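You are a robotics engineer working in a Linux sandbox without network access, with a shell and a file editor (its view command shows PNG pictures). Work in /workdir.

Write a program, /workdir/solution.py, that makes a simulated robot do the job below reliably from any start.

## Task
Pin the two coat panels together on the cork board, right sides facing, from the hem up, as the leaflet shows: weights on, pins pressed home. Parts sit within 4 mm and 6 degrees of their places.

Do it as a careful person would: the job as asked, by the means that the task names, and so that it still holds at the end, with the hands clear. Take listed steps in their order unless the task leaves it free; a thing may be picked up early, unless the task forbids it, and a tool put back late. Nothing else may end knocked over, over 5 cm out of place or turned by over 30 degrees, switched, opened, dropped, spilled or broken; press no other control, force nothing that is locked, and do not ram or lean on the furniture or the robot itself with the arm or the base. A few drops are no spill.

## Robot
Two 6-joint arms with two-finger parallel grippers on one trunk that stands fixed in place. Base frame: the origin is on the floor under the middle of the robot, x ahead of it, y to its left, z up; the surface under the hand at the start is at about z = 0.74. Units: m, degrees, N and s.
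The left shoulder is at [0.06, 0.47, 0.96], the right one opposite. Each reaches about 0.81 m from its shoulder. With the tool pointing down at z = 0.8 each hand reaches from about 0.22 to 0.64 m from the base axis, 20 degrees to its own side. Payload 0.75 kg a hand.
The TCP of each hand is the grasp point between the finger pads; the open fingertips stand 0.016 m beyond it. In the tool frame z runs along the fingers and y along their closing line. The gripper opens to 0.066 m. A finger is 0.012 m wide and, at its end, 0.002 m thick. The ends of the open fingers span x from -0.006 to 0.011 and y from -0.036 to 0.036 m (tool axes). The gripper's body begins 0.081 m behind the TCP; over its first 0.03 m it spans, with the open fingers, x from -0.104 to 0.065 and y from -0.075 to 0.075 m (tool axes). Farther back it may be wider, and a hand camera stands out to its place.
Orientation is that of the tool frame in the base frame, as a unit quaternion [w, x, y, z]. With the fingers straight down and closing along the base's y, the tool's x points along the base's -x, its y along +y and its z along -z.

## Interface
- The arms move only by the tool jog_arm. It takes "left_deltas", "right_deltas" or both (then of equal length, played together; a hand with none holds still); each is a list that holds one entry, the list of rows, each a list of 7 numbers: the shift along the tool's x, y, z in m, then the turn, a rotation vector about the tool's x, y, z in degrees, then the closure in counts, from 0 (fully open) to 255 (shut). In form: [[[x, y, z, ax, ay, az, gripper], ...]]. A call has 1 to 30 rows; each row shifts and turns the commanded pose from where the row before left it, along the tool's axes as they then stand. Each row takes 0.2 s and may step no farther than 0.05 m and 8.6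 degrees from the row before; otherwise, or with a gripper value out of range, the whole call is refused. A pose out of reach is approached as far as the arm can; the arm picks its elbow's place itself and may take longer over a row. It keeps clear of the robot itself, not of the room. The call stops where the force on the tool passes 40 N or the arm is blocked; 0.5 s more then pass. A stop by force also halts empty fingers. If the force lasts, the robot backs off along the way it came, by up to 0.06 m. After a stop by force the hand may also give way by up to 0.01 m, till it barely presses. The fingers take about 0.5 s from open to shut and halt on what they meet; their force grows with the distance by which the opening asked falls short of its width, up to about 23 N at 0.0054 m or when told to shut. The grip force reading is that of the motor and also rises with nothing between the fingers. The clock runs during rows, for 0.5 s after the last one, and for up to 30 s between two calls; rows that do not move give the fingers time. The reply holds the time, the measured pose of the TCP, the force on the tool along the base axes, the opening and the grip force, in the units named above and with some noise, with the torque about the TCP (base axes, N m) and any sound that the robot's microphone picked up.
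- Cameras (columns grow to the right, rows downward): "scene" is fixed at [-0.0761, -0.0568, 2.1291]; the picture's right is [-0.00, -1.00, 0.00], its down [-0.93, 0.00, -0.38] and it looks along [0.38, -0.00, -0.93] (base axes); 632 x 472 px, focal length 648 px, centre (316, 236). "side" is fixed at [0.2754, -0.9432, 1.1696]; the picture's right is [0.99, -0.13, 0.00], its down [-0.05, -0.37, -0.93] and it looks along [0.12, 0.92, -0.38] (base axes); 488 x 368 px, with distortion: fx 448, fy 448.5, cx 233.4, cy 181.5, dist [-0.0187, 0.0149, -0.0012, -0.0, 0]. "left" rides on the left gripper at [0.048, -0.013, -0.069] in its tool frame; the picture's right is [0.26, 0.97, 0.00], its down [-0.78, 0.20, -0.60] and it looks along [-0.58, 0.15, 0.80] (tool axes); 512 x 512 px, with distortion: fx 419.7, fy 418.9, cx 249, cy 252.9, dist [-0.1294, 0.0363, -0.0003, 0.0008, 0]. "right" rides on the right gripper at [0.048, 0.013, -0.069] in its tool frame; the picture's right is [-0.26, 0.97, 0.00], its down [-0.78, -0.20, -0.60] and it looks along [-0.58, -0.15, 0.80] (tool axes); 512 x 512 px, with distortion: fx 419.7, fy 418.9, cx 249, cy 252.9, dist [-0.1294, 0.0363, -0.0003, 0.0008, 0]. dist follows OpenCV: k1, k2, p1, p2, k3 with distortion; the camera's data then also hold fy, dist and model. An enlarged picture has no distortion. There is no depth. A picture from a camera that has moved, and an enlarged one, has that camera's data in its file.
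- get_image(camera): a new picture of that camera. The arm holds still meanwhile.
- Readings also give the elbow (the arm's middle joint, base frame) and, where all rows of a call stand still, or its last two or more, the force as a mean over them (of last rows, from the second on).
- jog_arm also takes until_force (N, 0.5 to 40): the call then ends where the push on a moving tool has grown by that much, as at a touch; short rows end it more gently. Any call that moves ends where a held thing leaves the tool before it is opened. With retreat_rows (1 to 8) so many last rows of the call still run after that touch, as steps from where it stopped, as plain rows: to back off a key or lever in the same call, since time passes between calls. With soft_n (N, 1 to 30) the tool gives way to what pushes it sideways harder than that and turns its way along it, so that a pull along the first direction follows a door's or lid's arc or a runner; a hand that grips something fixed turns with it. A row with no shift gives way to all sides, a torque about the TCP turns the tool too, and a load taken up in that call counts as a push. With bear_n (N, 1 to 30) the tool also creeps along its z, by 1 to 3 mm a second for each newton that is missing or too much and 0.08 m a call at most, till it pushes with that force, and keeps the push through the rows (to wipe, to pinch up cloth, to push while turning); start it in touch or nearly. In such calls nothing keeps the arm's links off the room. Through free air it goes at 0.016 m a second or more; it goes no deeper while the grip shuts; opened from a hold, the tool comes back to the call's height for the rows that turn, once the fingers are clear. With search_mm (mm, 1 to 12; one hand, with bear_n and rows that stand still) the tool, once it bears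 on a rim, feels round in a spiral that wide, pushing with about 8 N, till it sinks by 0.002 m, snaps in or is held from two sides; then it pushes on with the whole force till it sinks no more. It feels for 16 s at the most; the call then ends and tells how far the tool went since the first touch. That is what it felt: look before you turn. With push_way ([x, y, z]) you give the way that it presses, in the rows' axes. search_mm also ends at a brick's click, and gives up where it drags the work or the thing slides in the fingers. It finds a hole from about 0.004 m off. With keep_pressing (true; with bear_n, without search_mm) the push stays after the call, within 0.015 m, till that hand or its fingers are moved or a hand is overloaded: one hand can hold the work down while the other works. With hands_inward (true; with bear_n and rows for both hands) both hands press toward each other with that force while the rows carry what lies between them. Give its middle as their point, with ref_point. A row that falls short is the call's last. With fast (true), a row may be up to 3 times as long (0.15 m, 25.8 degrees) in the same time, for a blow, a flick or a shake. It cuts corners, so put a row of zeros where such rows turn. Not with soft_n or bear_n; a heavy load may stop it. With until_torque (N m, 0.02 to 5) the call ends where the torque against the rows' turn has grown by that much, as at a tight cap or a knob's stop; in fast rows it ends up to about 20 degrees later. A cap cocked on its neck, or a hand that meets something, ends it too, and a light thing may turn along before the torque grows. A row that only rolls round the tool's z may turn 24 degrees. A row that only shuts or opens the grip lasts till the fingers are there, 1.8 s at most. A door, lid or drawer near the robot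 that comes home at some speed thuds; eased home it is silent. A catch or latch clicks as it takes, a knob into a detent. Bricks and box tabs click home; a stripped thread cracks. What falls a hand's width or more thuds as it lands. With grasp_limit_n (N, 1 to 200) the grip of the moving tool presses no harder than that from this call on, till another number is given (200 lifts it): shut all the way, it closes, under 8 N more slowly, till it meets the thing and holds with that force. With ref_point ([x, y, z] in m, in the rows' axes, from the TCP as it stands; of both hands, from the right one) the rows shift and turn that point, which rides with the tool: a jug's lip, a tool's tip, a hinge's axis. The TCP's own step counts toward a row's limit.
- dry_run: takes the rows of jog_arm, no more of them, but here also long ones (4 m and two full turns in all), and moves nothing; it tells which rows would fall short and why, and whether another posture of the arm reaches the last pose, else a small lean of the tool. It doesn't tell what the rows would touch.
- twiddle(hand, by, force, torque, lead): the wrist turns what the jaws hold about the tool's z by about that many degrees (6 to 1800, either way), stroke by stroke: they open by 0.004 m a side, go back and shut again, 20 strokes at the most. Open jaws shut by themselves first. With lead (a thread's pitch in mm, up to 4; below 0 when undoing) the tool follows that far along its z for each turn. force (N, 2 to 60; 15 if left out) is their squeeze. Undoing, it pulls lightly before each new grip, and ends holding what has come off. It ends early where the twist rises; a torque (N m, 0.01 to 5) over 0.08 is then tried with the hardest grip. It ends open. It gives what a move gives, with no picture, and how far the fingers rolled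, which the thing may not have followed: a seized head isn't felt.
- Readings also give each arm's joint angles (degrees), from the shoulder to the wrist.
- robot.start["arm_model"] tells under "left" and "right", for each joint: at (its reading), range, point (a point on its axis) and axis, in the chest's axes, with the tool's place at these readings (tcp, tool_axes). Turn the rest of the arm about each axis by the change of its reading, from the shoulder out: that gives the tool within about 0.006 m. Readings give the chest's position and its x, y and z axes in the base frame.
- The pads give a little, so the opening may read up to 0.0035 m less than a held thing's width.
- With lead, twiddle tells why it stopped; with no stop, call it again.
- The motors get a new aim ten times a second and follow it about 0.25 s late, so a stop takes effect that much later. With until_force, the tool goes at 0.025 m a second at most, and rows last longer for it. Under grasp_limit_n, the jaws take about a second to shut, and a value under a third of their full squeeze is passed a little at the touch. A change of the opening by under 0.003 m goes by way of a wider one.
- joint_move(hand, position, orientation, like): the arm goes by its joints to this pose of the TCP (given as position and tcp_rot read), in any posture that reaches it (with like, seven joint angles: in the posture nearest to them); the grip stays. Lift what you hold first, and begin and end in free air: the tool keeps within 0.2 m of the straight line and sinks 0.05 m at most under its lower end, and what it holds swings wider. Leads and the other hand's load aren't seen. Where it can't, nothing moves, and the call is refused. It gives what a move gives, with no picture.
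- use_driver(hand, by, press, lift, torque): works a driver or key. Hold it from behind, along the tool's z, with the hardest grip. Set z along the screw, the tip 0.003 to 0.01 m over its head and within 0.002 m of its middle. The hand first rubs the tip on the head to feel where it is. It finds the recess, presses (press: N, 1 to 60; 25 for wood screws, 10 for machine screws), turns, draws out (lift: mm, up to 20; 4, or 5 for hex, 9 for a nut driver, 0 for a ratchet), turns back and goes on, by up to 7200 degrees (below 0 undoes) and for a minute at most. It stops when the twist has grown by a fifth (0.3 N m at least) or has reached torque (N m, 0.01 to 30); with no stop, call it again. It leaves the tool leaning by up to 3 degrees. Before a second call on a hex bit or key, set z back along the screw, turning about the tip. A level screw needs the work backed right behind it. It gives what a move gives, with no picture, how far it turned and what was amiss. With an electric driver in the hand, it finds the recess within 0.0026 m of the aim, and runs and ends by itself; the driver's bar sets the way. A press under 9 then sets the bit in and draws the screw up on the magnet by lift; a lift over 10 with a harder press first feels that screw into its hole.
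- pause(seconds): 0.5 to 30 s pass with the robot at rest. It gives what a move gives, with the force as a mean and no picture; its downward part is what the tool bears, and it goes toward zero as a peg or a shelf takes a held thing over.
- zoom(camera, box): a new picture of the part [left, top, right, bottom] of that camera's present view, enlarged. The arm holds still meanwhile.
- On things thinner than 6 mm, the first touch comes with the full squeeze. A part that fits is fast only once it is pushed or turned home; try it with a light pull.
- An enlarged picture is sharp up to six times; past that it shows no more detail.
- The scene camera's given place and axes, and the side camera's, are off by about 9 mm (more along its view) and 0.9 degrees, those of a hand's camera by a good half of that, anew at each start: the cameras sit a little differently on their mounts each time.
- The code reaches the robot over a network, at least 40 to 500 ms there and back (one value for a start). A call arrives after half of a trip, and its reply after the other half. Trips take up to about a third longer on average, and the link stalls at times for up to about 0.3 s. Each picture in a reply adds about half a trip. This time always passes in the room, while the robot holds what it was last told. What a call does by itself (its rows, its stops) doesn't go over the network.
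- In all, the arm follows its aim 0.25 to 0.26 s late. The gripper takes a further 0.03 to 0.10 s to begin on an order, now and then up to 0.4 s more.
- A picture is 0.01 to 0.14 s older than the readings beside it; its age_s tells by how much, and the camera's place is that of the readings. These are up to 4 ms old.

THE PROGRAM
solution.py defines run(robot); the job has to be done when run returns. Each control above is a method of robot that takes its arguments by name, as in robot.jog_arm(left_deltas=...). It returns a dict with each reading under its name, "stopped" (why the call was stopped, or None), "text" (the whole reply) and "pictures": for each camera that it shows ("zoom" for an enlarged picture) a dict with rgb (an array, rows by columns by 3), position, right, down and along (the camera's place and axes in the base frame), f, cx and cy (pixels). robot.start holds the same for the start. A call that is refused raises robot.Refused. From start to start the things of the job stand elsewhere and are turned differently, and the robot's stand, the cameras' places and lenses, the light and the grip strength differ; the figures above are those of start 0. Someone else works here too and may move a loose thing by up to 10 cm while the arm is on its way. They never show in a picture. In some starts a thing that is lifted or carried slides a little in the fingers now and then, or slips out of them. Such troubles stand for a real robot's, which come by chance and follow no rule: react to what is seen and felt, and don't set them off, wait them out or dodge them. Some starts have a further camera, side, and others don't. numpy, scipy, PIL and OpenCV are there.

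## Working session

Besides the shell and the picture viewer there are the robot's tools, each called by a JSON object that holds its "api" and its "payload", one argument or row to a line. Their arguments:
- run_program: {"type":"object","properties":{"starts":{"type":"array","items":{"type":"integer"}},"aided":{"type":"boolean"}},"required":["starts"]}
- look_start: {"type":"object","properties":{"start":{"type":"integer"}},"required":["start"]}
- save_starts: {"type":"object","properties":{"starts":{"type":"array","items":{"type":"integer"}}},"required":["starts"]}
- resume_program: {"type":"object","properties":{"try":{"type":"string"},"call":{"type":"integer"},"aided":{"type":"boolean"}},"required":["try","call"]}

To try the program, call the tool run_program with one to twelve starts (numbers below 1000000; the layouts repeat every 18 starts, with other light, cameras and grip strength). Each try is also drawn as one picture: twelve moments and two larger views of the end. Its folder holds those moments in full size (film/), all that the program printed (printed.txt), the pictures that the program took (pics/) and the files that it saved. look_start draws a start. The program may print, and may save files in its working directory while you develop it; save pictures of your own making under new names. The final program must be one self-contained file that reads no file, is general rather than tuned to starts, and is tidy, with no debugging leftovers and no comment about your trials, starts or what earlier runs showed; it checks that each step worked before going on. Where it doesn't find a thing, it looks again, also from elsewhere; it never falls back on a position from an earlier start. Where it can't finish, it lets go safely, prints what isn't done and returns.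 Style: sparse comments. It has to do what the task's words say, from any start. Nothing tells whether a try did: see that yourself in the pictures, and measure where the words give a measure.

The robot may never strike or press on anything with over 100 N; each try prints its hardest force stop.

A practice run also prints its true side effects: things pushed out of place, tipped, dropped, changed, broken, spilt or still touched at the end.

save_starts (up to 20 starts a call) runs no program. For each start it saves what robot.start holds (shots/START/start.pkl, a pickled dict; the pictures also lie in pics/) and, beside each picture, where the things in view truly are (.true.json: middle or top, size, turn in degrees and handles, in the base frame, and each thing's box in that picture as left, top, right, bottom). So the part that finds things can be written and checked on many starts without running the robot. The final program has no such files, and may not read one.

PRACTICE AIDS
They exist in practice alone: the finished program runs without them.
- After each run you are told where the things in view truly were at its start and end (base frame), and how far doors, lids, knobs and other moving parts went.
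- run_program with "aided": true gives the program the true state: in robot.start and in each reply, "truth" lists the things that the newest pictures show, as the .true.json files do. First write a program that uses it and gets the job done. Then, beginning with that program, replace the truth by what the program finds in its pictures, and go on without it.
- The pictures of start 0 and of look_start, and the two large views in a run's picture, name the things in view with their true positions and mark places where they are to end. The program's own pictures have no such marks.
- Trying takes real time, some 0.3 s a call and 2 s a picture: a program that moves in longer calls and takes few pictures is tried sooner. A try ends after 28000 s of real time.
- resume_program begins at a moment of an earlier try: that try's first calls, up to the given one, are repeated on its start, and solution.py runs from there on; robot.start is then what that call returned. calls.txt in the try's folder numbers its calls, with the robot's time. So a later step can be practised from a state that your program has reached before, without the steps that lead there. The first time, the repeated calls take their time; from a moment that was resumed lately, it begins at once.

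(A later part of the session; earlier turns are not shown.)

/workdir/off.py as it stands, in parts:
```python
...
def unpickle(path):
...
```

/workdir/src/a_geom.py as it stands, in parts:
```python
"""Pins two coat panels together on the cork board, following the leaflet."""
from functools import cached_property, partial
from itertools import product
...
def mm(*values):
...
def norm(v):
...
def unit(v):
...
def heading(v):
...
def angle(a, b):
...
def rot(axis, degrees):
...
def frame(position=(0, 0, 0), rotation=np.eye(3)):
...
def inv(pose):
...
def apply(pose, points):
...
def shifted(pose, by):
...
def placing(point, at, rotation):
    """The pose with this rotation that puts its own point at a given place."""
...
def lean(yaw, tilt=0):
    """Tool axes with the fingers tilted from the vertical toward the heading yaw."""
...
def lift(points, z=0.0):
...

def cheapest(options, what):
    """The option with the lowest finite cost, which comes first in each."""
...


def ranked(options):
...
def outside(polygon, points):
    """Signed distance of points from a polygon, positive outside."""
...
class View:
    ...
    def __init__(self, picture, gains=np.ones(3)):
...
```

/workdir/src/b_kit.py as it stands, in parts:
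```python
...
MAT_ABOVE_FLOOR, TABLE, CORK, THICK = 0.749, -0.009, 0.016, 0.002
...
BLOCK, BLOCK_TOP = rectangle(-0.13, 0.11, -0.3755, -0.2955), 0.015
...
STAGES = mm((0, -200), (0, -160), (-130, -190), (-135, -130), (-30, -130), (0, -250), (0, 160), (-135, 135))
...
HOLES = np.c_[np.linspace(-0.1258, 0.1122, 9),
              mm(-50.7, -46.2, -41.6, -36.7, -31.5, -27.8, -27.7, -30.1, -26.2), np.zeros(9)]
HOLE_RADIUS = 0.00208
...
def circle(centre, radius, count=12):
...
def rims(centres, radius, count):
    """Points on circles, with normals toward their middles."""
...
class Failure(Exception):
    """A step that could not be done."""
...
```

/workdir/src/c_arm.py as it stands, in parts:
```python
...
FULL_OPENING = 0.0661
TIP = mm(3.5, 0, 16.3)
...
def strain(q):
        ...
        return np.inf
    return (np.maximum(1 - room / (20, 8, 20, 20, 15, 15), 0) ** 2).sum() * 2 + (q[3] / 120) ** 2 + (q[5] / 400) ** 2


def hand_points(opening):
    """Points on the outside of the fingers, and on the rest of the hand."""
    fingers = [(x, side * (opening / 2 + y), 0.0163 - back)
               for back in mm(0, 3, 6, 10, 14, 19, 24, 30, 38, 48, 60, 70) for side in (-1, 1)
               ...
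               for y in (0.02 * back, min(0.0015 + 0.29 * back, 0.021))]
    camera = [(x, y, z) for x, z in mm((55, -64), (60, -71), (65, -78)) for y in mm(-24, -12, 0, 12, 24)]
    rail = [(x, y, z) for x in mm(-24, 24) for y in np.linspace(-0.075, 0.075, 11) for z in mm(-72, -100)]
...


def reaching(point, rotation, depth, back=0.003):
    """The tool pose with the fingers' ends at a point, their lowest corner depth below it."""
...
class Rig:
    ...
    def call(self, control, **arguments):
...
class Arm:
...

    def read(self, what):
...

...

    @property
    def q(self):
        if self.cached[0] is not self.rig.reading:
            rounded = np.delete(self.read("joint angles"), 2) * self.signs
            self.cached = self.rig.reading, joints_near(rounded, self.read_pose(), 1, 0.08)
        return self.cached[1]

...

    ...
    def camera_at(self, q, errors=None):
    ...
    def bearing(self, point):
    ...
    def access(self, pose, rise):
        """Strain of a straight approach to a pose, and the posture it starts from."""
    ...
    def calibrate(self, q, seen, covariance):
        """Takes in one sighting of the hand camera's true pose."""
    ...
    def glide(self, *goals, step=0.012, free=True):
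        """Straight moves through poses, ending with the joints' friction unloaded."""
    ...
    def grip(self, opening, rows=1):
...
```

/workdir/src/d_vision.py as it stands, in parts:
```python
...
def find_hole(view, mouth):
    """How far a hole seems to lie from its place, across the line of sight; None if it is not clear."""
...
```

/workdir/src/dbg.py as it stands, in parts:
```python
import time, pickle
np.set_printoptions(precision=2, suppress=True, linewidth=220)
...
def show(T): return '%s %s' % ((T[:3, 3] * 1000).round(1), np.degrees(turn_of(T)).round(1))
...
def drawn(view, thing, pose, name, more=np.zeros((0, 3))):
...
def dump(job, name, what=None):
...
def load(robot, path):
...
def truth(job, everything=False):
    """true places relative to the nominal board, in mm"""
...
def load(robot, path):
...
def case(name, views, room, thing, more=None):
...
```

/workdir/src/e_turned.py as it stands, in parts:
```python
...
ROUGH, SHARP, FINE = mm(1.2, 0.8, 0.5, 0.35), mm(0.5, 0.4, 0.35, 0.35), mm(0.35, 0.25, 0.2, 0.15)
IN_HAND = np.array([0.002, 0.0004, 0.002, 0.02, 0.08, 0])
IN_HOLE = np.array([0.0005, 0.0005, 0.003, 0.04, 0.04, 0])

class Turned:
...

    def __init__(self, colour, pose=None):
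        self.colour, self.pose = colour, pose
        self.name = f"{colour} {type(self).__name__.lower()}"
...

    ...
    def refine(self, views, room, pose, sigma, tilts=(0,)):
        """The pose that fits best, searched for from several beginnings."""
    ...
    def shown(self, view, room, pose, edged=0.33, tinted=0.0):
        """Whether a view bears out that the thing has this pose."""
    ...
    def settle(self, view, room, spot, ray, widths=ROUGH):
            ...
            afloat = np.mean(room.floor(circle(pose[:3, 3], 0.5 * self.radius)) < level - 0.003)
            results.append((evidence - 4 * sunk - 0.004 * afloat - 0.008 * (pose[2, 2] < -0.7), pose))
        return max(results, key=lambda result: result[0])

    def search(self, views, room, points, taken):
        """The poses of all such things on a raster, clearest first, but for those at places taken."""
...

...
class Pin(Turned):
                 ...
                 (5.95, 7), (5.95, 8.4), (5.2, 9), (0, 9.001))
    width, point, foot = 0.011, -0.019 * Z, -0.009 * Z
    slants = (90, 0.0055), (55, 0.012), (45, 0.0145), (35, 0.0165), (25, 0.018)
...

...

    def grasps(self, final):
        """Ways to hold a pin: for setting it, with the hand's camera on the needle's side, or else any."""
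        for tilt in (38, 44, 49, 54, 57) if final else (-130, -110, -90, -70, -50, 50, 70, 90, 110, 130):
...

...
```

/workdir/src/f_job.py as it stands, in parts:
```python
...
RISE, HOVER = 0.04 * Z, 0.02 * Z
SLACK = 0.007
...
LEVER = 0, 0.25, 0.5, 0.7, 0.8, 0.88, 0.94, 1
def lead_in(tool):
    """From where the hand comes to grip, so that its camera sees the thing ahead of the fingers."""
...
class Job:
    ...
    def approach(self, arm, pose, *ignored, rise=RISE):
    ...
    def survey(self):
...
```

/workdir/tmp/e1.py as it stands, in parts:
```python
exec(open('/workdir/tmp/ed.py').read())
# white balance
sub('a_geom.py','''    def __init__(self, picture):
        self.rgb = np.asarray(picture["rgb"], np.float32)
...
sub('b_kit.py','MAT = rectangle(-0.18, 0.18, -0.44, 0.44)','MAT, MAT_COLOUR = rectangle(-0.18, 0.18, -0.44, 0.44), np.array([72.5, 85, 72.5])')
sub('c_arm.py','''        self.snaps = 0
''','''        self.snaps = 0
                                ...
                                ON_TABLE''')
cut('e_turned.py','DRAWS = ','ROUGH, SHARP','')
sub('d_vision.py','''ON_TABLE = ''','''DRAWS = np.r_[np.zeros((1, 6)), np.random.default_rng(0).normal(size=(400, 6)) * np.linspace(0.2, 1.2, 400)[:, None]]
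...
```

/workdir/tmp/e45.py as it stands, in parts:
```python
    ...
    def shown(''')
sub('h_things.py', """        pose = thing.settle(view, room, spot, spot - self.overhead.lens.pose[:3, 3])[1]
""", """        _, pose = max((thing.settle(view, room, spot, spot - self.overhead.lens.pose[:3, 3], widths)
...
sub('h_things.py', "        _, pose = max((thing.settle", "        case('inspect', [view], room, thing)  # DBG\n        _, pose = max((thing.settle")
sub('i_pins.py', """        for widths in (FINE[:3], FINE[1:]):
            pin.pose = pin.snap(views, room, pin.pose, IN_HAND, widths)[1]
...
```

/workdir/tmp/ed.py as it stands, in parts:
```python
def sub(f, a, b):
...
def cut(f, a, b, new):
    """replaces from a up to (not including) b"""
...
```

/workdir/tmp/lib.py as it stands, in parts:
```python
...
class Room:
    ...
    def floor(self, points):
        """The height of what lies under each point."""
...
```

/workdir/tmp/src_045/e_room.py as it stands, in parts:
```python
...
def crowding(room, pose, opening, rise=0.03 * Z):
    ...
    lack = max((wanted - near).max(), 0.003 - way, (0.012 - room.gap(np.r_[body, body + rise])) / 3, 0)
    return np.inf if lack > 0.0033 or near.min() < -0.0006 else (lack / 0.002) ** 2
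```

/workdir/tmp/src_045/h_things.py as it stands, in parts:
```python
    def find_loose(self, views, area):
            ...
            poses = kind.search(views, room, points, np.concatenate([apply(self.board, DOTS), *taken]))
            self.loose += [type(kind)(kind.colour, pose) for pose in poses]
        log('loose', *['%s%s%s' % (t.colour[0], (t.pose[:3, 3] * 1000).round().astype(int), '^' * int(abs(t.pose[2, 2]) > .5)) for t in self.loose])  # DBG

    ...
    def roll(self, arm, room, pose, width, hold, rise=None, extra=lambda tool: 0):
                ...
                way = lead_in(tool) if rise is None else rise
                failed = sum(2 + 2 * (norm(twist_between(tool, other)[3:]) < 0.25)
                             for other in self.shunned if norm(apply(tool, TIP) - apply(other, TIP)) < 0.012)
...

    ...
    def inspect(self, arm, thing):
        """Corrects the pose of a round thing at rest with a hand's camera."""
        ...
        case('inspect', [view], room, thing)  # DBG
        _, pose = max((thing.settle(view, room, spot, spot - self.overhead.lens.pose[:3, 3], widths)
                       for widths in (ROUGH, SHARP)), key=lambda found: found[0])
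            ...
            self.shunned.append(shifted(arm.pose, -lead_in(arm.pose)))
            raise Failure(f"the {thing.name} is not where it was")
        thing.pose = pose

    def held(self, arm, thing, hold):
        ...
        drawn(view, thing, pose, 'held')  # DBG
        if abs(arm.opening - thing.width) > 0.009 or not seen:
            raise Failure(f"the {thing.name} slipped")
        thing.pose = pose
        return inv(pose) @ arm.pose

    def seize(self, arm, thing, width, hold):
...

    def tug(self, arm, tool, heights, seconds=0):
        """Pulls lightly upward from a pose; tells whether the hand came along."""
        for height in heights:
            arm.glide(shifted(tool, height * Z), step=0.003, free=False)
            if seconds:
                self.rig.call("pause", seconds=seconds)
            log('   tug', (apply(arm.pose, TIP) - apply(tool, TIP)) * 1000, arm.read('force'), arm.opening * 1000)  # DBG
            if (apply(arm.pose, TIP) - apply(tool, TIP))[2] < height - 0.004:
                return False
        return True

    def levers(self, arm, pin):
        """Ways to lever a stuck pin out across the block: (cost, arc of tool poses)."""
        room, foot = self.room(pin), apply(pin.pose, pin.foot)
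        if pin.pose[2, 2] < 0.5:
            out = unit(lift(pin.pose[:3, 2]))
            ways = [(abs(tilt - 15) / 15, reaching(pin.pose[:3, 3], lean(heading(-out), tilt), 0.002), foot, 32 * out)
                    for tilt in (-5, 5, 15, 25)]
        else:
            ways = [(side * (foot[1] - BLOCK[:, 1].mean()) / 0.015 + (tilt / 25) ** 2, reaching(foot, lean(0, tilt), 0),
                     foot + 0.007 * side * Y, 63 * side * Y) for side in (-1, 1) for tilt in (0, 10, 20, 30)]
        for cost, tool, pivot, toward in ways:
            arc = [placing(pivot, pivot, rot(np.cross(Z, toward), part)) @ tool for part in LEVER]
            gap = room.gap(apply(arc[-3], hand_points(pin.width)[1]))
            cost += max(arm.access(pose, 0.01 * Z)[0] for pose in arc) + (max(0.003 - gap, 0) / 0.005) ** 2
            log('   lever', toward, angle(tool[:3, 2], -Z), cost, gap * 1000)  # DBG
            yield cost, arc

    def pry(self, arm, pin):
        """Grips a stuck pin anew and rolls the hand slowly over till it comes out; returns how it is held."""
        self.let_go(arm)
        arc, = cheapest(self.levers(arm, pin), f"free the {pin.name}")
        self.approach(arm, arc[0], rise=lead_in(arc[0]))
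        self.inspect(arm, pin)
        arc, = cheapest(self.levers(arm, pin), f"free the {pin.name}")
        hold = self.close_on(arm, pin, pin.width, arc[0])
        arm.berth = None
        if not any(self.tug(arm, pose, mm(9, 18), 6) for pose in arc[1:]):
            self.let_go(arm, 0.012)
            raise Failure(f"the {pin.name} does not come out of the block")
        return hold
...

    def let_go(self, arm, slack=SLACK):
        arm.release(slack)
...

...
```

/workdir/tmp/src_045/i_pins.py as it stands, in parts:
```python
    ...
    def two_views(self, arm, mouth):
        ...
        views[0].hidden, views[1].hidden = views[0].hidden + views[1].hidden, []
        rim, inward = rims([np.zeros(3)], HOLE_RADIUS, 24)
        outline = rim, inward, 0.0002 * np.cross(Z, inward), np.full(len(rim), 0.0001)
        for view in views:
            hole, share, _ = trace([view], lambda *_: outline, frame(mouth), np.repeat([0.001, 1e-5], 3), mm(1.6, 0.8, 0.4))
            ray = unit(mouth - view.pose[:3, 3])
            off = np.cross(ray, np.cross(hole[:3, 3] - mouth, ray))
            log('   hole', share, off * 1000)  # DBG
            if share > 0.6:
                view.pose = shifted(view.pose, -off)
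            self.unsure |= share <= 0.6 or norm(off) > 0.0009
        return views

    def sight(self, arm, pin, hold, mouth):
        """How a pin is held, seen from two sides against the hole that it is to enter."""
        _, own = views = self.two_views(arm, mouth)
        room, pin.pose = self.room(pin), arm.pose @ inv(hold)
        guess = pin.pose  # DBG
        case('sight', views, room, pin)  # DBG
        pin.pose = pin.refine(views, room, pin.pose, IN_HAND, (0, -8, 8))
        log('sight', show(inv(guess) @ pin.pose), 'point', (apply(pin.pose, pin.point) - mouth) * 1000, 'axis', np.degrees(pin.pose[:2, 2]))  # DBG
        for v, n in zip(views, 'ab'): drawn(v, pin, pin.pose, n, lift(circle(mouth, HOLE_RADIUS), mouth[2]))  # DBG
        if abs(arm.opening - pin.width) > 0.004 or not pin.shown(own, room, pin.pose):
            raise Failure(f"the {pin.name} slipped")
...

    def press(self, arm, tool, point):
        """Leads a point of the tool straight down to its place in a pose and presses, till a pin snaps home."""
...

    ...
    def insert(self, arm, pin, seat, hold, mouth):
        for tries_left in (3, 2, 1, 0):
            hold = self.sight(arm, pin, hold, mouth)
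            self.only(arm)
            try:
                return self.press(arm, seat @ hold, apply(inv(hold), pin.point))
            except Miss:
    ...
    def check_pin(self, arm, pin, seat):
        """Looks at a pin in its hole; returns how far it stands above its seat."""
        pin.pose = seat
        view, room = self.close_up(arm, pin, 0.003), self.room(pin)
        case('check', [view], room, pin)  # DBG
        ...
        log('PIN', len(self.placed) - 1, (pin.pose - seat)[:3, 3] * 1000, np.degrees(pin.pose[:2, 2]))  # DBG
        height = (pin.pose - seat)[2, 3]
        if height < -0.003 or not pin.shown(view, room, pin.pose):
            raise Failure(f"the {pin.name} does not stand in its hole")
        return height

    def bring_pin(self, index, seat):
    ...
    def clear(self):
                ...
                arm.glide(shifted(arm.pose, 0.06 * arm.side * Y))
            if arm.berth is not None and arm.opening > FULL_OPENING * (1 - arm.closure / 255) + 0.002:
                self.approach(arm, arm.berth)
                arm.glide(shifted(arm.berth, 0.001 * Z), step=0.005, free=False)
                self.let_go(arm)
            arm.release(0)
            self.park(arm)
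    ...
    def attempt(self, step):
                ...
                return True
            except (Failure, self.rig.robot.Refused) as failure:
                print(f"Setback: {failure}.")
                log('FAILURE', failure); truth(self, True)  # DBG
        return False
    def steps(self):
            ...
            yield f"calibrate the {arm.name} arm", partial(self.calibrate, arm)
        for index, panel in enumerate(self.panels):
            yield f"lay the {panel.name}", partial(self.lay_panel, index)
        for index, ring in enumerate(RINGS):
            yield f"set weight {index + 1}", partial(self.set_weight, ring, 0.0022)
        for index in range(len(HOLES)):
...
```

```bash
cd /workdir && for d in runs/045_*; do grep -m1 "loose" $d/log.txt | tr -s ' ' | cut -c1-260; done; ls runs/045_start46/c4*.pkl runs/045_start46/c38*.pkl
```

```text
[13 99/26] loose b[-36 324 14]^ b[102 413 14]^ r[ 133 -323 6] r[ -10 -312 24]^ r[-134 -333 24]^ w[ 120 -426 6] w[ -64 -398 5] w[ -81 -422 5] w[ 39 -430 6] w[ 36 -341 24]^ w[ -60 -313 24]^
[61 161/45] loose b[-45 400 14]^ b[ 28 430 14]^ r[ 12 -272 5] r[ 64 -257 5] r[ -85 -281 5] w[ 135 -406 6] w[ -40 -259 6] w[ -14 -370 24]^ w[ 16 -357 24]^ w[ -84 -357 24]^ w[ 41 -312 24]^
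[15 100/28] loose b[ 74 402 14]^ b[-114 420 14]^ r[-139 -292 5] r[ 118 -332 6] r[ -32 -255 6] w[ 71 -271 6] w[ 67 -411 6] w[ -78 -277 6] w[ -13 -409 6] w[ 29 -406 5] w[ -87 -452 -3]
[14 108/28] loose b[-89 337 14]^ b[ 23 375 14]^ r[-161 -307 6] r[ 141 -292 6] r[ -49 -273 6] w[ 18 -265 6] w[ 58 -416 5] w[ 15 -427 6] w[ -90 -280 6] w[ -80 -436 6] w[ -42 -463 -3]
[12 110/29] loose b[-39 417 14]^ b[ 85 323 14]^ r[-122 -270 6] r[ 108 -282 5] r[ -10 -312 24]^ w[ 27 -433 6] w[ -81 -434 6] w[-170 -346 6] w[ 2 -454 0]^ w[ -54 -286 6] w[ 41 -312 24]^
[14 101/27] loose b[-110 351 14]^ b[ 55 454 10]^ r[-177 -277 6] r[ -49 -264 5] r[ 130 -290 5] w[ 56 -416 6] w[ 57 -278 5] w[ -60 -405 6] w[ -87 -255 6] w[ -9 -387 6] w[ -35 -358 24]^ w[-219 -147 0]^
[15 98/27] loose b[ 39 457 11]^ b[-71 450 10]^ r[ 173 -284 5] r[ 15 -245 6] r[-138 -304 6] w[ -73 -406 6] w[ 125 -243 5] w[ -56 -283 6] w[ 115 -414 5] w[ 15 -358 24]^ w[ -14 -341 24]^
[13 101/28] loose b[-82 370 14]^ b[100 341 14]^ r[ 240 -275 -4] r[-119 -260 6] r[ -28 -269 6] w[ 138 -317 6] w[ -13 -389 6] w[ 16 -358 24]^ w[ 121 -352 5] w[ -84 -358 24]^ w[ -59 -313 24]^
runs/045_start46/c383_check.pkl
runs/045_start46/c389_inspect.pkl
runs/045_start46/c400_inspect.pkl
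runs/045_start46/c420_inspect.pkl
runs/045_start46/c426_held.pkl
runs/045_start46/c450_inspect.pkl
runs/045_start46/c455_held.pkl
runs/045_start46/c479_inspect.pkl
runs/045_start46/c485_held.pkl
```

```bash
cd /workdir && cat > tmp/e2.py <<'EOF'
exec(open('/workdir/tmp/ed.py').read())
# --- pins: sight
cut('i_pins.py', "        rim, inward = rims([np.zeros(3)], HOLE_RADIUS, 24)", "    def press(", '''        for view in views:
            off = find_hole(view, mouth)
            self.unsure |= off is None or norm(off) > 0.0009
            view.pose = shifted(view.pose, 0 if off is None else -off)
        return views

    def sight(self, arm, pin, hold, mouth):
        """How a pin is held and how far the hand is off, seen from two sides against the hole."""
        views, room = self.two_views(arm, mouth), self.room(pin)
        error = (views[1].pose - arm.camera_at(arm.q))[:3, 3]
        hand = shifted(arm.pose, error)
        guess = pin.pose = hand @ inv(hold); case('sight', views, room, pin)  # DBG
        pin.pose = pin.refine(views, room, hand @ inv(hold), IN_HAND, (0, -8, 8))
        log('sight', show(inv(guess) @ pin.pose), 'point', (apply(pin.pose, pin.point) - mouth) * 1000, 'axis', np.degrees(pin.pose[:2, 2]))  # DBG
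        for v, n in zip(views, 'ab'): drawn(v, pin, pin.pose, n, lift(circle(mouth, HOLE_RADIUS), mouth[2]))  # DBG
        if not (arm.gripping and any(pin.shown(view, room, pin.pose) for view in views)):
            raise Failure(f"the {pin.name} slipped")
        return inv(pin.pose) @ hand, error

''')
sub('i_pins.py', """            hold = self.sight(arm, pin, hold, mouth)
""", """            hold, error = self.sight(arm, pin, hold, mouth)
""")
sub('i_pins.py', "self.press(arm, seat @ hold, apply", "self.press(arm, shifted(seat @ hold, -error), apply")
sub('i_pins.py', """        pin.pose = seat
        view, room = self.close_up""", """        pin.pose, pin.creases = seat, (4, 5, 8)
        view, room = self.close_up""")
sub('i_pins.py', """        height = (pin.pose - seat)[2, 3]
        if height < -0.003 or not pin.shown(view, room, pin.pose):
            raise Failure(f"the {pin.name} does not stand in its hole")
        return height
""", """        if not pin.shown(view, room, pin.pose):
            raise Failure(f"the {pin.name} does not stand in its hole")
        return (pin.pose - seat)[2, 3]
""")
sub('i_pins.py', """            if arm.berth is not None and arm.opening > FULL_OPENING * (1 - arm.closure / 255) + 0.002:
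""", """            if arm.berth is not None and arm.gripping:
                self.shunned.append(arm.berth)
""")
sub('i_pins.py', "except (Failure, self.rig.robot.Refused) as failure:", "except (Failure, self.rig.robot.Refused, ValueError, cv2.error) as failure:")
sub('i_pins.py', "                log('FAILURE', failure); truth(self, True)  # DBG", "                log('FAILURE', failure, '' if isinstance(failure, Failure) else traceback.format_exc()); truth(self, True)  # DBG")
sub('dbg.py', "import time, pickle", "import time, pickle, traceback")
sub('i_pins.py', "partial(self.set_weight, ring, 0.0022)", "partial(self.set_weight, ring, 0.0025)")
sub('i_pins.py', """        for index, panel in enumerate(self.panels):
""", """        yield "free the pins", self.free_pins
        for index, panel in enumerate(self.panels):
""")
sub('c_arm.py', """    @property
    def pose(self):""", """    @property
    def gripping(self):
        return self.opening > FULL_OPENING * (1 - self.closure / 255) + 0.002

    @property
    def pose(self):""")
# --- turned things
sub('e_turned.py', "IN_HAND = np.array([0.002, 0.0004,", "IN_HAND = np.array([0.002, 0.0008,")
sub('e_turned.py', "IN_HOLE = np.array([0.0005, 0.0005,", "IN_HOLE = np.array([0.001, 0.001,")
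sub('e_turned.py', "    width, point, foot = 0.011, -0.019 * Z, -0.009 * Z", "    creases, width, point, foot = (8,), 0.011, -0.019 * Z, -0.009 * Z")
sub('e_turned.py', "0.004 * afloat - 0.008 * (pose[2, 2] < -0.7), pose))", "0.004 * afloat - self.oddness(pose, level), pose))")
sub('e_turned.py', """    def search(self, views""", """    def oddness(self, pose, level):
        return 0

    def search(self, views""")
sub('e_turned.py', '''    def grasps(self, final):
        """Ways to hold a pin''', '''    def oddness(self, pose, level):
        """A pin stands on its needle in the block or the cork, and on its head elsewhere."""
        return 0.008 * (pose[2, 2] < -0.7) if level > 0.01 else 0.03 * (pose[2, 2] > 0.7)

    def hangs(self):
        """Whether the pin seems to hang by its needle in the side of the block."""
        head, point = outside(BLOCK, apply(self.pose, [0 * Z, self.point]))
        return head > 0.003 and point < -0.003

    def grasps(self, final):
        """Ways to hold a pin''')
sub('e_turned.py', """    def __init__(self, colour, pose=None):
        self.colour, self.pose = colour, pose""", """    def __init__(self, colour, pose=None, seen_from=None):
        self.colour, self.pose, self.seen_from = colour, pose, seen_from""")
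sub('h_things.py', "type(kind)(kind.colour, pose) for pose", "type(kind)(kind.colour, pose, views[0].pose[:3, 3]) for pose")
sub('h_things.py', "spot - self.overhead.lens.pose[:3, 3], widths)", "spot - thing.seen_from, widths)")
sub('h_things.py', """            raise Failure(f"the {thing.name} is not where it was")
        thing.pose = pose
""", """            raise Failure(f"the {thing.name} is not where it was")
        thing.pose, thing.seen_from = pose, view.pose[:3, 3]
""")
sub('h_things.py', """        if abs(arm.opening - thing.width) > 0.009 or not seen:
            raise Failure(f"the {thing.name} slipped")
        thing.pose = pose
        return inv(pose) @ arm.pose
""", """        if not arm.gripping:
            raise Failure(f"the {thing.name} slipped")
        if seen:
            thing.pose = pose
        return inv(thing.pose) @ arm.pose
""")
sub('h_things.py', "failed = sum(2 + 2 * (", "failed = sum(3 + 4 * (")
# --- prying
cut('h_things.py', "    def tug(", "    def let_go(", '''    def tug(self, arm, tool, heights, seconds=0):
        """Pulls lightly upward from a pose; tells whether the hand came along."""
        for height in heights:
            goal = shifted(tool, height * Z)
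            arm.glide(goal, step=0.003, free=False)
            if seconds:
                self.rig.call("pause", seconds=seconds)
            log('   tug', height * 1000, (apply(arm.pose, TIP) - apply(tool, TIP)) * 1000, angle(arm.pose[:3, 2], -Z), arm.read('force'), arm.opening * 1000)  # DBG
            if norm(apply(arm.pose, TIP) - apply(goal, TIP)) > 0.004:
                return False
        return True

    def levers(self, arm, pin):
        """Ways to lever a stuck pin out across the block: (cost, arc of tool poses)."""
        room, foot = self.room(pin), apply(pin.pose, pin.foot)
        if pin.pose[2, 2] < 0.5:
            out, depth = unit(lift(pin.pose[:3, 2])), min(0.006, pin.pose[2, 3] - 0.003)
            ways = [(abs(tilt - 15) / 15, reaching(pin.pose[:3, 3] + 0.0025 * out, lean(heading(-out), tilt), depth),
                     foot - 0.007 * Z, 32 * out) for tilt in (-5, 5, 15, 25)]
        else:
            ways = [(side * (foot[1] - BLOCK[:, 1].mean()) / 0.015 + (tilt / 25) ** 2, reaching(foot, lean(0, tilt), 0),
                     foot + 0.007 * side * Y, 63 * side * Y) for side in (-1, 1) for tilt in (0, 10, 20, 30)]
        for cost, tool, pivot, toward in ways:
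            arc = [placing(pivot, pivot, rot(np.cross(Z, toward), part)) @ tool for part in LEVER]
            gap = room.gap(apply(arc[-3], hand_points(pin.width)[1]))
            cost += max(arm.access(pose, 0.01 * Z)[0] for pose in arc) + (max(0.003 - gap, 0) / 0.005) ** 2
            log('   lever', toward, angle(tool[:3, 2], -Z), cost, gap * 1000)  # DBG
            yield cost, arc

    def pry(self, arm, pin):
        """Grips a stuck pin deeply, rolls the hand slowly over till it comes out, and lays it aside."""
        arc, = cheapest(self.levers(arm, pin), f"free the {pin.name}")
        self.approach(arm, arc[0], rise=lead_in(arc[0]))
        sighting = pin.seen_from, pin.pose[:3, 3]
        self.inspect(arm, pin)
        if pin.pose[2, 2] < 0.5:
            pin.pose = frame(crossing(pin.seen_from, pin.pose[:3, 3], *sighting), pin.pose[:3, :3])
            log('   crossing', show(pin.pose), pin.hangs())  # DBG
        arc, = cheapest(self.levers(arm, pin), f"free the {pin.name}")
        hold = self.close_on(arm, pin, pin.width, arc[0])
        arm.berth = None
        for pose in arc[1:3]:
            self.tug(arm, pose, mm(6), 4)
        if not any(self.tug(arm, pose, mm(8, 16), 6) for pose in arc[3:] + arc[-1:]) or not arm.gripping:
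            self.let_go(arm, 0.012)
            raise Failure(f"the {pin.name} does not come out of the block")
        room = self.room(pin)
        places = [(k - tilt / 20, frame(lift(spot, height), rot(Z, arm.bearing(lift(spot))) @ rot(Y, -tilt)))
                  for k, spot in enumerate(self.free_spots()) for tilt, height in Pin.slants]
        arm.berth = cheapest([self.roll(arm, room, place, pin.width + SLACK, hold, RISE, lambda _: cost)
                              for cost, place in places], f"put the {pin.name} down")[0] @ hold
        self.put_back(arm)

    def free_pins(self):
        """Draws out any pin that hangs in the side of the block, before it sinks deeper."""
        for _ in range(3):
            for pin in [thing for thing in self.loose if isinstance(thing, Pin) and thing.hangs()][:1]:
                with suppress(Failure):
                    self.right.grip(pin.width + SLACK)
                    self.pry(self.right, pin)
                self.recover()

    def free_spots(self):
        room = self.room()
        return [spot for spot in STAGES
                if room.floor(np.concatenate([circle(spot, radius) for radius in mm(6, 13, 20)])).max() < 0.001]

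    def take(self, arm, thing, width, hold):
        hold = self.seize(arm, thing, width, hold)
        in_block = isinstance(thing, Pin) and outside(BLOCK, apply(thing.pose, thing.point))[0] < 0.003
        if in_block and not any(self.tug(arm, arm.berth, mm(5.5, 12)) for _ in range(2)):
            self.shunned.append(arm.berth)
            self.let_go(arm)
            self.pry(arm, thing)
            raise Failure(f"the {thing.name} was stuck in the block")
        arm.glide(shifted(arm.berth, RISE), step=0.008)
        return self.held(arm, thing, hold)

    def put_back(self, arm):
        self.approach(arm, arm.berth)
        arm.glide(shifted(arm.berth, 0.001 * Z), step=0.005, free=False)
        self.let_go(arm)

''')
sub('i_pins.py', """                self.approach(arm, arm.berth)
                arm.glide(shifted(arm.berth, 0.001 * Z), step=0.005, free=False)
                self.let_go(arm)
""", """                self.put_back(arm)
""")
sub('a_geom.py', "from functools import", "from contextlib import suppress\nfrom functools import")
sub('a_geom.py', "def cheapest(", '''def crossing(eye, point, other_eye, other_point):
    """The place on one line of sight that comes nearest to another."""
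    ray, other = unit(point - eye), unit(other_point - other_eye)
    parallax = np.cross(other, ray)
    return point + ray * (parallax @ np.cross(other, other_point - point)) / (parallax @ parallax + 0.03)


def cheapest(''')
sub('c_arm.py', """    return (np.maximum(1 - room / (20, 8, 20, 20, 15, 15), 0) ** 2).sum() * 2 + (q[3] / 120) ** 2 + (q[5] / 400) ** 2""",
"""    tight = np.maximum(1 - room / (20, 8, 20, 20, 15, 15), 0)
    return 2 * tight @ tight + 1 / (room.min() + 0.01) + (q[3] / 120) ** 2 + (q[5] / 400) ** 2""")
EOF
python3 tmp/e2.py && cat > tmp/t1.py <<'EOF'
exec(open('/workdir/off.py').read())
log=lambda *a: None
old=hand_points
def bulky(k):
    def hp(opening):
        f, r = old(opening); back = 0.0163 - f[:,2]; extra = np.clip((back-0.010)/0.009,0,1)*k
        f = f.copy(); f[:,0] += np.sign(np.round(f[:,0]-0.0035,6))*extra; f[:,1] += np.sign(f[:,1])*extra*(abs(f[:,1])-opening/2>0.002)
        return f, r
    return hp
for run in ('045_start37','045_start39','045_start51','045_start44'):
    job = unpickle(run+'/step6.pkl')
    out={0:[],0.001:[],0.002:[]}
    for i in range(9):
        seat = job.board @ frame(HOLES[i] + 2 * THICK * Z - Pin.foot); room=job.room(*job.loose); kind=Pin('red')
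        for k in out:
            hand_points=bulky(k)
            h=ranked((cost + job.seating(arm, room, seat, width, hold)[0], arm, width, hold) for arm in job.arms[1:] for cost, width, hold in kind.grasps(True))
            out[k].append('%.1f/%d'%(h[0][0],angle(h[0][3][:3,2],-Z)) if h else '-')
        job.placed.append(Pin('red',seat))
    for k in out: print(run,k,*out[k])
EOF
time python3 tmp/t1.py
```

```text
045_start37 0 0.1/49 0.6/53 0.7/44 0.6/44 0.6/49 0.5/49 0.9/53 4.5/57 -
045_start37 0.001 0.1/49 0.7/53 0.7/44 0.7/44 0.6/49 0.5/49 1.0/53 4.8/57 -
045_start37 0.002 0.1/49 0.8/53 0.8/44 0.7/44 0.7/49 0.5/49 1.1/53 5.6/57 -
045_start39 0 0.1/49 0.6/53 0.7/53 0.8/44 0.7/44 0.5/44 0.4/49 0.3/49 6.5/49
045_start39 0.001 0.1/49 0.6/53 0.8/53 0.8/44 0.7/44 0.6/44 0.4/49 0.3/49 7.1/57
045_start39 0.002 0.1/49 0.7/53 0.8/53 0.9/44 0.7/44 0.6/49 0.5/49 0.4/49 8.3/57
045_start51 0 0.6/49 0.3/49 0.3/49 0.4/49 0.6/49 0.6/53 0.4/53 0.4/53 0.8/44
045_start51 0.001 0.6/49 0.3/49 0.5/49 0.5/49 0.6/49 0.7/49 0.5/53 0.5/53 0.8/44
045_start51 0.002 0.6/49 0.4/49 0.5/49 0.6/49 0.7/49 0.7/49 0.6/53 0.6/53 0.9/44
045_start44 0 0.1/49 0.5/49 0.5/53 0.7/53 0.8/53 0.6/44 0.4/44 0.3/49 0.5/49
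045_start44 0.001 0.1/49 0.5/49 0.6/53 0.7/53 0.8/44 0.7/44 0.4/44 0.4/49 0.7/49
045_start44 0.002 0.1/49 0.6/49 0.7/53 0.9/53 0.8/44 0.7/44 0.5/44 0.4/49 0.8/49
real	2m45.273s
user	2m44.650s
sys	0m0.179s
```

```bash
cd /workdir && cat > tmp/e3.py <<'EOF'
exec(open('/workdir/tmp/ed.py').read())
cut('c_arm.py', "    fingers = [(x, side", "    camera = [", '''    backs = mm(0, 3, 6, 10, 14, 19, 24, 30, 38, 48, 60, 70)
    fingers = [(x, side * (opening / 2 + y), 0.0163 - back)
               for back, bulge in zip(backs, np.interp(backs, mm(10, 19), mm(0, 1.5))) for side in (-1, 1)
               for x in 0.0035 + (0.005 + 0.26 * back + bulge) * np.arange(-1, 2)
               for y in (0.02 * back, min(0.0015 + 0.29 * back + bulge, 0.021))]
''')
sub('e_room.py', "return np.inf if lack > 0.0033 or near.min() < -0.0006 else (lack / 0.002) ** 2", "return np.inf if lack > 0.0037 or near.min() < -0.0006 else (lack / 0.0018) ** 2")
sub('h_things.py', """            log('   crossing', show(pin.pose), pin.hangs())  # DBG
""", """            log('   crossing', show(pin.pose), pin.hangs())  # DBG
            if not pin.hangs():
                return
""")
sub('h_things.py', "    def free_pins(self):", "    def free_pins(self):")
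EOF
python3 tmp/e3.py && cat > exp/pry.py <<'EOF'
START = None
WEDGED = mm((36,-342),(-14,-371),(94,-298),(-14,-340),(37,-294),(19,-308),(-14,-333),(2,-455))
def wedged(job):
    return min((t for t in job.loose if isinstance(t, Pin) and abs(t.pose[2,2]) > .5), key=lambda t: norm((WEDGED - t.pose[:2, 3]) * (3, 1)).min())
_init = Failure.__init__
def init(self, *a): log('RAISED', *a); _init(self, *a)
Failure.__init__ = init
def run(robot):
    if START: job = load(robot, '/workdir/runs/%s/step2.pkl' % START)
    else:
        job = Job(robot); job.survey(); job.calibrate(job.right); dump(job, 'step2')
    def take(pin):
        holds = [(c + 5 * (not f), job.right, w, h) for f in (True, False) for c, w, h in pin.grasps(f)]
        try: job.take(*job.pickups([pin], holds, 1)[0][1:]); log('TAKEN')
        except Failure as e: log('FAILURE', e)
    job.free_pins(); truth(job, True)
    take(wedged(job)); job.recover(); truth(job, True)
    log('END')
EOF
./build.sh exp/pry.py
```

```text
(no output)
```

{"api": "run_program", "payload": {
  "starts": [3,21,39,57,10,28,46,64],
  "aided": true
}}

```text
start 3: the program ran to its end; ended at 213 s after 90 calls; force stops 0; side effects: none; picture: runs/047_start3/film.png
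truly, at the start (base frame, m): trial side panel middle [0.543, 0.226, 0.764], turned -90.0 degrees; trial front panel middle [0.543, -0.179, 0.764], turned 90.0 degrees; brass cloth weight middle [0.495, 0.41, 0.765], turned -112.0 degrees; brass cloth weight middle [0.568, 0.44, 0.765], turned 150.0 degrees; push pin middle [0.459, -0.273, 0.754], turned -109.0 degrees; push pin middle [0.455, -0.348, 0.768], turned -90.0 degrees; push pin middle [0.505, -0.252, 0.754], turned -113.0 degrees; push pin middle [0.526, -0.361, 0.768], turned -107.0 degrees; push pin middle [0.555, -0.266, 0.754], turned -137.0 degrees; push pin middle [0.555, -0.348, 0.768], turned -90.0 degrees; push pin middle [0.58, -0.303, 0.768], turned -90.0 degrees; push pin middle [0.678, -0.4, 0.754], turned -138.0 degrees; push pin middle [0.598, -0.248, 0.754], turned 92.0 degrees; seam kit board middle [0.54, 0.01, 0.752], turned -90.0 degrees; pinning board middle [0.54, 0.01, 0.761], turned -90.0 degrees
truly, at the end (base frame, m): trial side panel middle [0.542, 0.225, 0.764], turned -90.0 degrees; trial front panel middle [0.541, -0.18, 0.764], turned 90.0 degrees; brass cloth weight middle [0.495, 0.41, 0.765], turned -112.0 degrees; brass cloth weight middle [0.568, 0.439, 0.765], turned 150.0 degrees; push pin middle [0.457, -0.273, 0.755], turned -110.0 degrees; push pin middle [0.453, -0.348, 0.768], turned -90.0 degrees; push pin middle [0.503, -0.252, 0.755], turned -114.0 degrees; push pin middle [0.406, -0.119, 0.755], turned -43.0 degrees; push pin middle [0.553, -0.267, 0.755], turned -137.0 degrees; push pin middle [0.553, -0.348, 0.768], turned -90.0 degrees; push pin middle [0.578, -0.303, 0.768], turned -90.0 degrees; push pin middle [0.676, -0.401, 0.755], turned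 -139.0 degrees; push pin middle [0.596, -0.248, 0.755], turned 91.0 degrees

start 21: the program ran to its end; ended at 219 s after 89 calls; force stops 0; side effects: none; picture: runs/047_start21/film.png
truly, at the start (base frame, m): trial side panel middle [0.543, 0.226, 0.764], turned -90.0 degrees; trial front panel middle [0.543, -0.179, 0.764], turned 90.0 degrees; brass cloth weight middle [0.495, 0.41, 0.765], turned -112.0 degrees; brass cloth weight middle [0.568, 0.44, 0.765], turned 150.0 degrees; push pin middle [0.459, -0.273, 0.754], turned -109.0 degrees; push pin middle [0.455, -0.348, 0.768], turned -90.0 degrees; push pin middle [0.505, -0.252, 0.754], turned -113.0 degrees; push pin middle [0.526, -0.361, 0.768], turned -107.0 degrees; push pin middle [0.555, -0.266, 0.754], turned -137.0 degrees; push pin middle [0.555, -0.347, 0.768], turned -90.0 degrees; push pin middle [0.58, -0.302, 0.768], turned -90.0 degrees; push pin middle [0.678, -0.4, 0.754], turned -138.0 degrees; push pin middle [0.598, -0.248, 0.754], turned 92.0 degrees; seam kit board middle [0.54, 0.01, 0.752], turned -90.0 degrees; pinning board middle [0.54, 0.01, 0.761], turned -90.0 degrees
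truly, at the end (base frame, m): trial side panel middle [0.543, 0.226, 0.764], turned -90.0 degrees; trial front panel middle [0.542, -0.179, 0.764], turned 90.0 degrees; brass cloth weight middle [0.495, 0.41, 0.765], turned -112.0 degrees; brass cloth weight middle [0.568, 0.44, 0.765], turned 150.0 degrees; push pin middle [0.458, -0.273, 0.755], turned -110.0 degrees; push pin middle [0.453, -0.348, 0.768], turned -90.0 degrees; push pin middle [0.503, -0.252, 0.755], turned -114.0 degrees; push pin middle [0.407, -0.123, 0.755], turned -46.0 degrees; push pin middle [0.554, -0.266, 0.755], turned -137.0 degrees; push pin middle [0.553, -0.348, 0.768], turned -90.0 degrees; push pin middle [0.579, -0.303, 0.768], turned -90.0 degrees; push pin middle [0.676, -0.401, 0.755], turned -139.0 degrees; push pin middle [0.597, -0.248, 0.755], turned 92.0 degrees

start 39: the program ran to its end; ended at 214 s after 84 calls; force stops 0; side effects: none; picture: runs/047_start39/film.png
truly, at the start (base frame, m): trial side panel middle [0.543, 0.226, 0.764], turned -90.0 degrees; trial front panel middle [0.543, -0.179, 0.764], turned 90.0 degrees; brass cloth weight middle [0.495, 0.41, 0.765], turned -112.0 degrees; brass cloth weight middle [0.568, 0.44, 0.765], turned 150.0 degrees; push pin middle [0.459, -0.273, 0.754], turned -109.0 degrees; push pin middle [0.455, -0.348, 0.768], turned -90.0 degrees; push pin middle [0.505, -0.252, 0.754], turned -113.0 degrees; push pin middle [0.526, -0.361, 0.768], turned -107.0 degrees; push pin middle [0.555, -0.266, 0.754], turned -137.0 degrees; push pin middle [0.555, -0.347, 0.768], turned -90.0 degrees; push pin middle [0.58, -0.302, 0.768], turned -90.0 degrees; push pin middle [0.678, -0.4, 0.754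], turned -138.0 degrees; push pin middle [0.598, -0.248, 0.754], turned 92.0 degrees; pinning board middle [0.54, 0.01, 0.761], turned -90.0 degrees; seam kit board middle [0.54, 0.01, 0.752], turned -90.0 degrees
truly, at the end (base frame, m): trial side panel middle [0.543, 0.226, 0.764], turned -90.0 degrees; trial front panel middle [0.542, -0.179, 0.764], turned 90.0 degrees; brass cloth weight middle [0.495, 0.41, 0.765], turned -112.0 degrees; brass cloth weight middle [0.568, 0.44, 0.765], turned 150.0 degrees; push pin middle [0.458, -0.273, 0.755], turned -109.0 degrees; push pin middle [0.454, -0.348, 0.768], turned -90.0 degrees; push pin middle [0.504, -0.252, 0.755], turned -113.0 degrees; push pin middle [0.409, -0.125, 0.754], turned -37.0 degrees; push pin middle [0.554, -0.266, 0.755], turned -137.0 degrees; push pin middle [0.554, -0.348, 0.768], turned -90.0 degrees; push pin middle [0.579, -0.303, 0.768], turned -90.0 degrees; push pin middle [0.677, -0.4, 0.755], turned -138.0 degrees; push pin middle [0.597, -0.248, 0.755], turned 92.0 degrees

start 57: the program ran to its end; ended at 199 s after 91 calls; force stops 0; side effects: none; picture: runs/047_start57/film.png
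truly, at the start (base frame, m): trial side panel middle [0.543, 0.226, 0.764], turned -90.0 degrees; trial front panel middle [0.543, -0.179, 0.764], turned 90.0 degrees; brass cloth weight middle [0.495, 0.41, 0.765], turned -112.0 degrees; brass cloth weight middle [0.568, 0.44, 0.765], turned 150.0 degrees; push pin middle [0.459, -0.273, 0.754], turned -109.0 degrees; push pin middle [0.455, -0.348, 0.768], turned -90.0 degrees; push pin middle [0.505, -0.252, 0.754], turned -113.0 degrees; push pin middle [0.526, -0.361, 0.768], turned -107.0 degrees; push pin middle [0.555, -0.266, 0.754], turned -137.0 degrees; push pin middle [0.555, -0.348, 0.768], turned -90.0 degrees; push pin middle [0.58, -0.303, 0.768], turned -90.0 degrees; push pin middle [0.678, -0.4, 0.754], turned -138.0 degrees; push pin middle [0.598, -0.248, 0.754], turned 92.0 degrees; seam kit board middle [0.54, 0.01, 0.752], turned -90.0 degrees; pinning board middle [0.54, 0.01, 0.761], turned -90.0 degrees
truly, at the end (base frame, m): trial side panel middle [0.543, 0.226, 0.764], turned -90.0 degrees; trial front panel middle [0.542, -0.179, 0.764], turned 90.0 degrees; brass cloth weight middle [0.495, 0.41, 0.765], turned -112.0 degrees; brass cloth weight middle [0.568, 0.44, 0.765], turned 150.0 degrees; push pin middle [0.458, -0.273, 0.755], turned -110.0 degrees; push pin middle [0.453, -0.348, 0.768], turned -90.0 degrees; push pin middle [0.503, -0.252, 0.755], turned -114.0 degrees; push pin middle [0.407, -0.121, 0.754], turned -44.0 degrees; push pin middle [0.554, -0.266, 0.755], turned -137.0 degrees; push pin middle [0.553, -0.348, 0.768], turned -90.0 degrees; push pin middle [0.578, -0.303, 0.768], turned -90.0 degrees; push pin middle [0.676, -0.401, 0.755], turned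 -139.0 degrees; push pin middle [0.596, -0.248, 0.755], turned 92.0 degrees

start 10: the program ran to its end; ended at 366 s after 150 calls; force stops 0; side effects: none; picture: runs/047_start10/film.png
truly, at the start (base frame, m): trial side panel middle [0.493, 0.176, 0.764], turned -90.0 degrees; trial front panel middle [0.493, -0.229, 0.764], turned 90.0 degrees; brass cloth weight middle [0.451, 0.377, 0.765], turned 78.0 degrees; brass cloth weight middle [0.575, 0.283, 0.765], turned -176.0 degrees; push pin middle [0.373, -0.312, 0.754], turned -102.0 degrees; push pin middle [0.316, -0.383, 0.754], turned -131.0 degrees; push pin middle [0.434, -0.332, 0.763], turned 180.0 degrees; push pin middle [0.405, -0.472, 0.754], turned 60.0 degrees; push pin middle [0.48, -0.353, 0.768], turned -90.0 degrees; push pin middle [0.492, -0.495, 0.754], turned -1.0 degrees; push pin middle [0.53, -0.353, 0.768], turned -90.0 degrees; push pin middle [0.521, -0.471, 0.755], turned -69.0 degrees; push pin middle [0.602, -0.324, 0.754], turned -108.0 degrees; pinning board middle [0.49, -0.04, 0.761], turned -90.0 degrees; seam kit board middle [0.49, -0.04, 0.752], turned -90.0 degrees
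truly, at the end (base frame, m): trial side panel middle [0.492, 0.177, 0.764], turned -90.0 degrees; trial front panel middle [0.489, -0.228, 0.764], turned 90.0 degrees; brass cloth weight middle [0.451, 0.378, 0.765], turned 78.0 degrees; brass cloth weight middle [0.574, 0.283, 0.765], turned -176.0 degrees; push pin middle [0.369, -0.31, 0.755], turned -102.0 degrees; push pin middle [0.311, -0.381, 0.755], turned -131.0 degrees; push pin middle [0.43, -0.332, 0.767], turned 170.0 degrees; push pin middle [0.399, -0.47, 0.755], turned 59.0 degrees; push pin middle [0.475, -0.351, 0.768], turned -90.0 degrees; push pin middle [0.493, -0.495, 0.754], turned -2.0 degrees; push pin middle [0.525, -0.352, 0.768], turned -90.0 degrees; push pin middle [0.516, -0.471, 0.755], turned -69.0 degrees; push pin middle [0.598, -0.323, 0.755], turned -108.0 degrees

start 28: the program ran to its end; ended at 129 s after 63 calls; force stops 0; side effects: none; picture: runs/047_start28/film.png
truly, at the start (base frame, m): trial side panel middle [0.493, 0.176, 0.764], turned -90.0 degrees; trial front panel middle [0.493, -0.229, 0.764], turned 90.0 degrees; brass cloth weight middle [0.451, 0.377, 0.765], turned 78.0 degrees; brass cloth weight middle [0.575, 0.283, 0.765], turned -176.0 degrees; push pin middle [0.373, -0.312, 0.754], turned -102.0 degrees; push pin middle [0.316, -0.383, 0.754], turned -131.0 degrees; push pin middle [0.434, -0.332, 0.763], turned -180.0 degrees; push pin middle [0.405, -0.472, 0.754], turned 60.0 degrees; push pin middle [0.48, -0.353, 0.768], turned -90.0 degrees; push pin middle [0.492, -0.494, 0.754], turned -1.0 degrees; push pin middle [0.53, -0.353, 0.768], turned -90.0 degrees; push pin middle [0.521, -0.471, 0.755],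 turned -69.0 degrees; push pin middle [0.602, -0.324, 0.754], turned -108.0 degrees; pinning board middle [0.49, -0.04, 0.761], turned -90.0 degrees; seam kit board middle [0.49, -0.04, 0.752], turned -90.0 degrees
truly, at the end (base frame, m): trial side panel middle [0.493, 0.176, 0.764], turned -90.0 degrees; trial front panel middle [0.493, -0.229, 0.764], turned 90.0 degrees; brass cloth weight middle [0.451, 0.377, 0.765], turned 78.0 degrees; brass cloth weight middle [0.575, 0.283, 0.765], turned -176.0 degrees; push pin middle [0.373, -0.312, 0.754], turned -102.0 degrees; push pin middle [0.316, -0.383, 0.754], turned -131.0 degrees; push pin middle [0.434, -0.332, 0.763], turned -180.0 degrees; push pin middle [0.405, -0.472, 0.754], turned 60.0 degrees; push pin middle [0.48, -0.353, 0.768], turned -90.0 degrees; push pin middle [0.489, -0.495, 0.754], turned -1.0 degrees; push pin middle [0.53, -0.353, 0.768], turned -90.0 degrees; push pin middle [0.521, -0.471, 0.755], turned -69.0 degrees; push pin middle [0.602, -0.324, 0.754], turned -108.0 degrees

start 46: the program ran to its end; ended at 304 s after 102 calls; force stops 0; side effects: none; picture: runs/047_start46/film.png
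truly, at the start (base frame, m): trial side panel middle [0.493, 0.176, 0.764], turned -90.0 degrees; trial front panel middle [0.493, -0.229, 0.764], turned 90.0 degrees; brass cloth weight middle [0.451, 0.377, 0.765], turned 78.0 degrees; brass cloth weight middle [0.575, 0.283, 0.765], turned -176.0 degrees; push pin middle [0.373, -0.312, 0.754], turned -102.0 degrees; push pin middle [0.316, -0.383, 0.754], turned -131.0 degrees; push pin middle [0.434, -0.332, 0.763], turned 180.0 degrees; push pin middle [0.405, -0.472, 0.754], turned 60.0 degrees; push pin middle [0.48, -0.353, 0.768], turned -90.0 degrees; push pin middle [0.492, -0.495, 0.754], turned -1.0 degrees; push pin middle [0.53, -0.353, 0.768], turned -90.0 degrees; push pin middle [0.521, -0.471, 0.755], turned -69.0 degrees; push pin middle [0.602, -0.324, 0.754], turned -108.0 degrees; pinning board middle [0.49, -0.04, 0.761], turned -90.0 degrees; seam kit board middle [0.49, -0.04, 0.752], turned -90.0 degrees
truly, at the end (base frame, m): trial side panel middle [0.493, 0.176, 0.764], turned -90.0 degrees; trial front panel middle [0.492, -0.229, 0.764], turned 90.0 degrees; brass cloth weight middle [0.451, 0.377, 0.765], turned 78.0 degrees; brass cloth weight middle [0.575, 0.283, 0.765], turned -176.0 degrees; push pin middle [0.372, -0.312, 0.755], turned -102.0 degrees; push pin middle [0.314, -0.383, 0.755], turned -131.0 degrees; push pin middle [0.351, -0.176, 0.755], turned -41.0 degrees; push pin middle [0.403, -0.472, 0.755], turned 59.0 degrees; push pin middle [0.478, -0.353, 0.768], turned -90.0 degrees; push pin middle [0.493, -0.495, 0.754], turned -1.0 degrees; push pin middle [0.528, -0.353, 0.768], turned -90.0 degrees; push pin middle [0.519, -0.471, 0.755], turned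 -69.0 degrees; push pin middle [0.601, -0.324, 0.755], turned -108.0 degrees

start 64: the program ran to its end; ended at 405 s after 147 calls; force stops 0; side effects: none; picture: runs/047_start64/film.png
truly, at the start (base frame, m): trial side panel middle [0.493, 0.176, 0.764], turned -90.0 degrees; trial front panel middle [0.493, -0.229, 0.764], turned 90.0 degrees; brass cloth weight middle [0.451, 0.377, 0.765], turned 78.0 degrees; brass cloth weight middle [0.575, 0.283, 0.765], turned -176.0 degrees; push pin middle [0.373, -0.312, 0.754], turned -102.0 degrees; push pin middle [0.316, -0.383, 0.754], turned -131.0 degrees; push pin middle [0.434, -0.332, 0.763], turned 180.0 degrees; push pin middle [0.405, -0.472, 0.754], turned 60.0 degrees; push pin middle [0.48, -0.353, 0.768], turned -90.0 degrees; push pin middle [0.492, -0.495, 0.754], turned -1.0 degrees; push pin middle [0.53, -0.353, 0.768], turned -90.0 degrees; push pin middle [0.521, -0.471, 0.755], turned -69.0 degrees; push pin middle [0.602, -0.324, 0.754], turned -108.0 degrees; pinning board middle [0.49, -0.04, 0.761], turned -90.0 degrees; seam kit board middle [0.49, -0.04, 0.752], turned -90.0 degrees
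truly, at the end (base frame, m): trial side panel middle [0.491, 0.177, 0.764], turned -91.0 degrees; trial front panel middle [0.487, -0.228, 0.764], turned 89.0 degrees; brass cloth weight middle [0.451, 0.378, 0.765], turned 78.0 degrees; brass cloth weight middle [0.574, 0.283, 0.765], turned -176.0 degrees; push pin middle [0.384, -0.283, 0.755], turned -79.0 degrees; push pin middle [0.308, -0.38, 0.755], turned -132.0 degrees; push pin middle [0.422, -0.326, 0.761], turned 161.0 degrees; push pin middle [0.396, -0.47, 0.755], turned 59.0 degrees; push pin middle [0.472, -0.351, 0.768], turned -91.0 degrees; push pin middle [0.492, -0.495, 0.754], turned -1.0 degrees; push pin middle [0.541, -0.346, 0.771], turned -73.0 degrees; push pin middle [0.513, -0.471, 0.755], turned -69.0 degrees; push pin middle [0.595, -0.324, 0.755], turned -108.0 degrees
```

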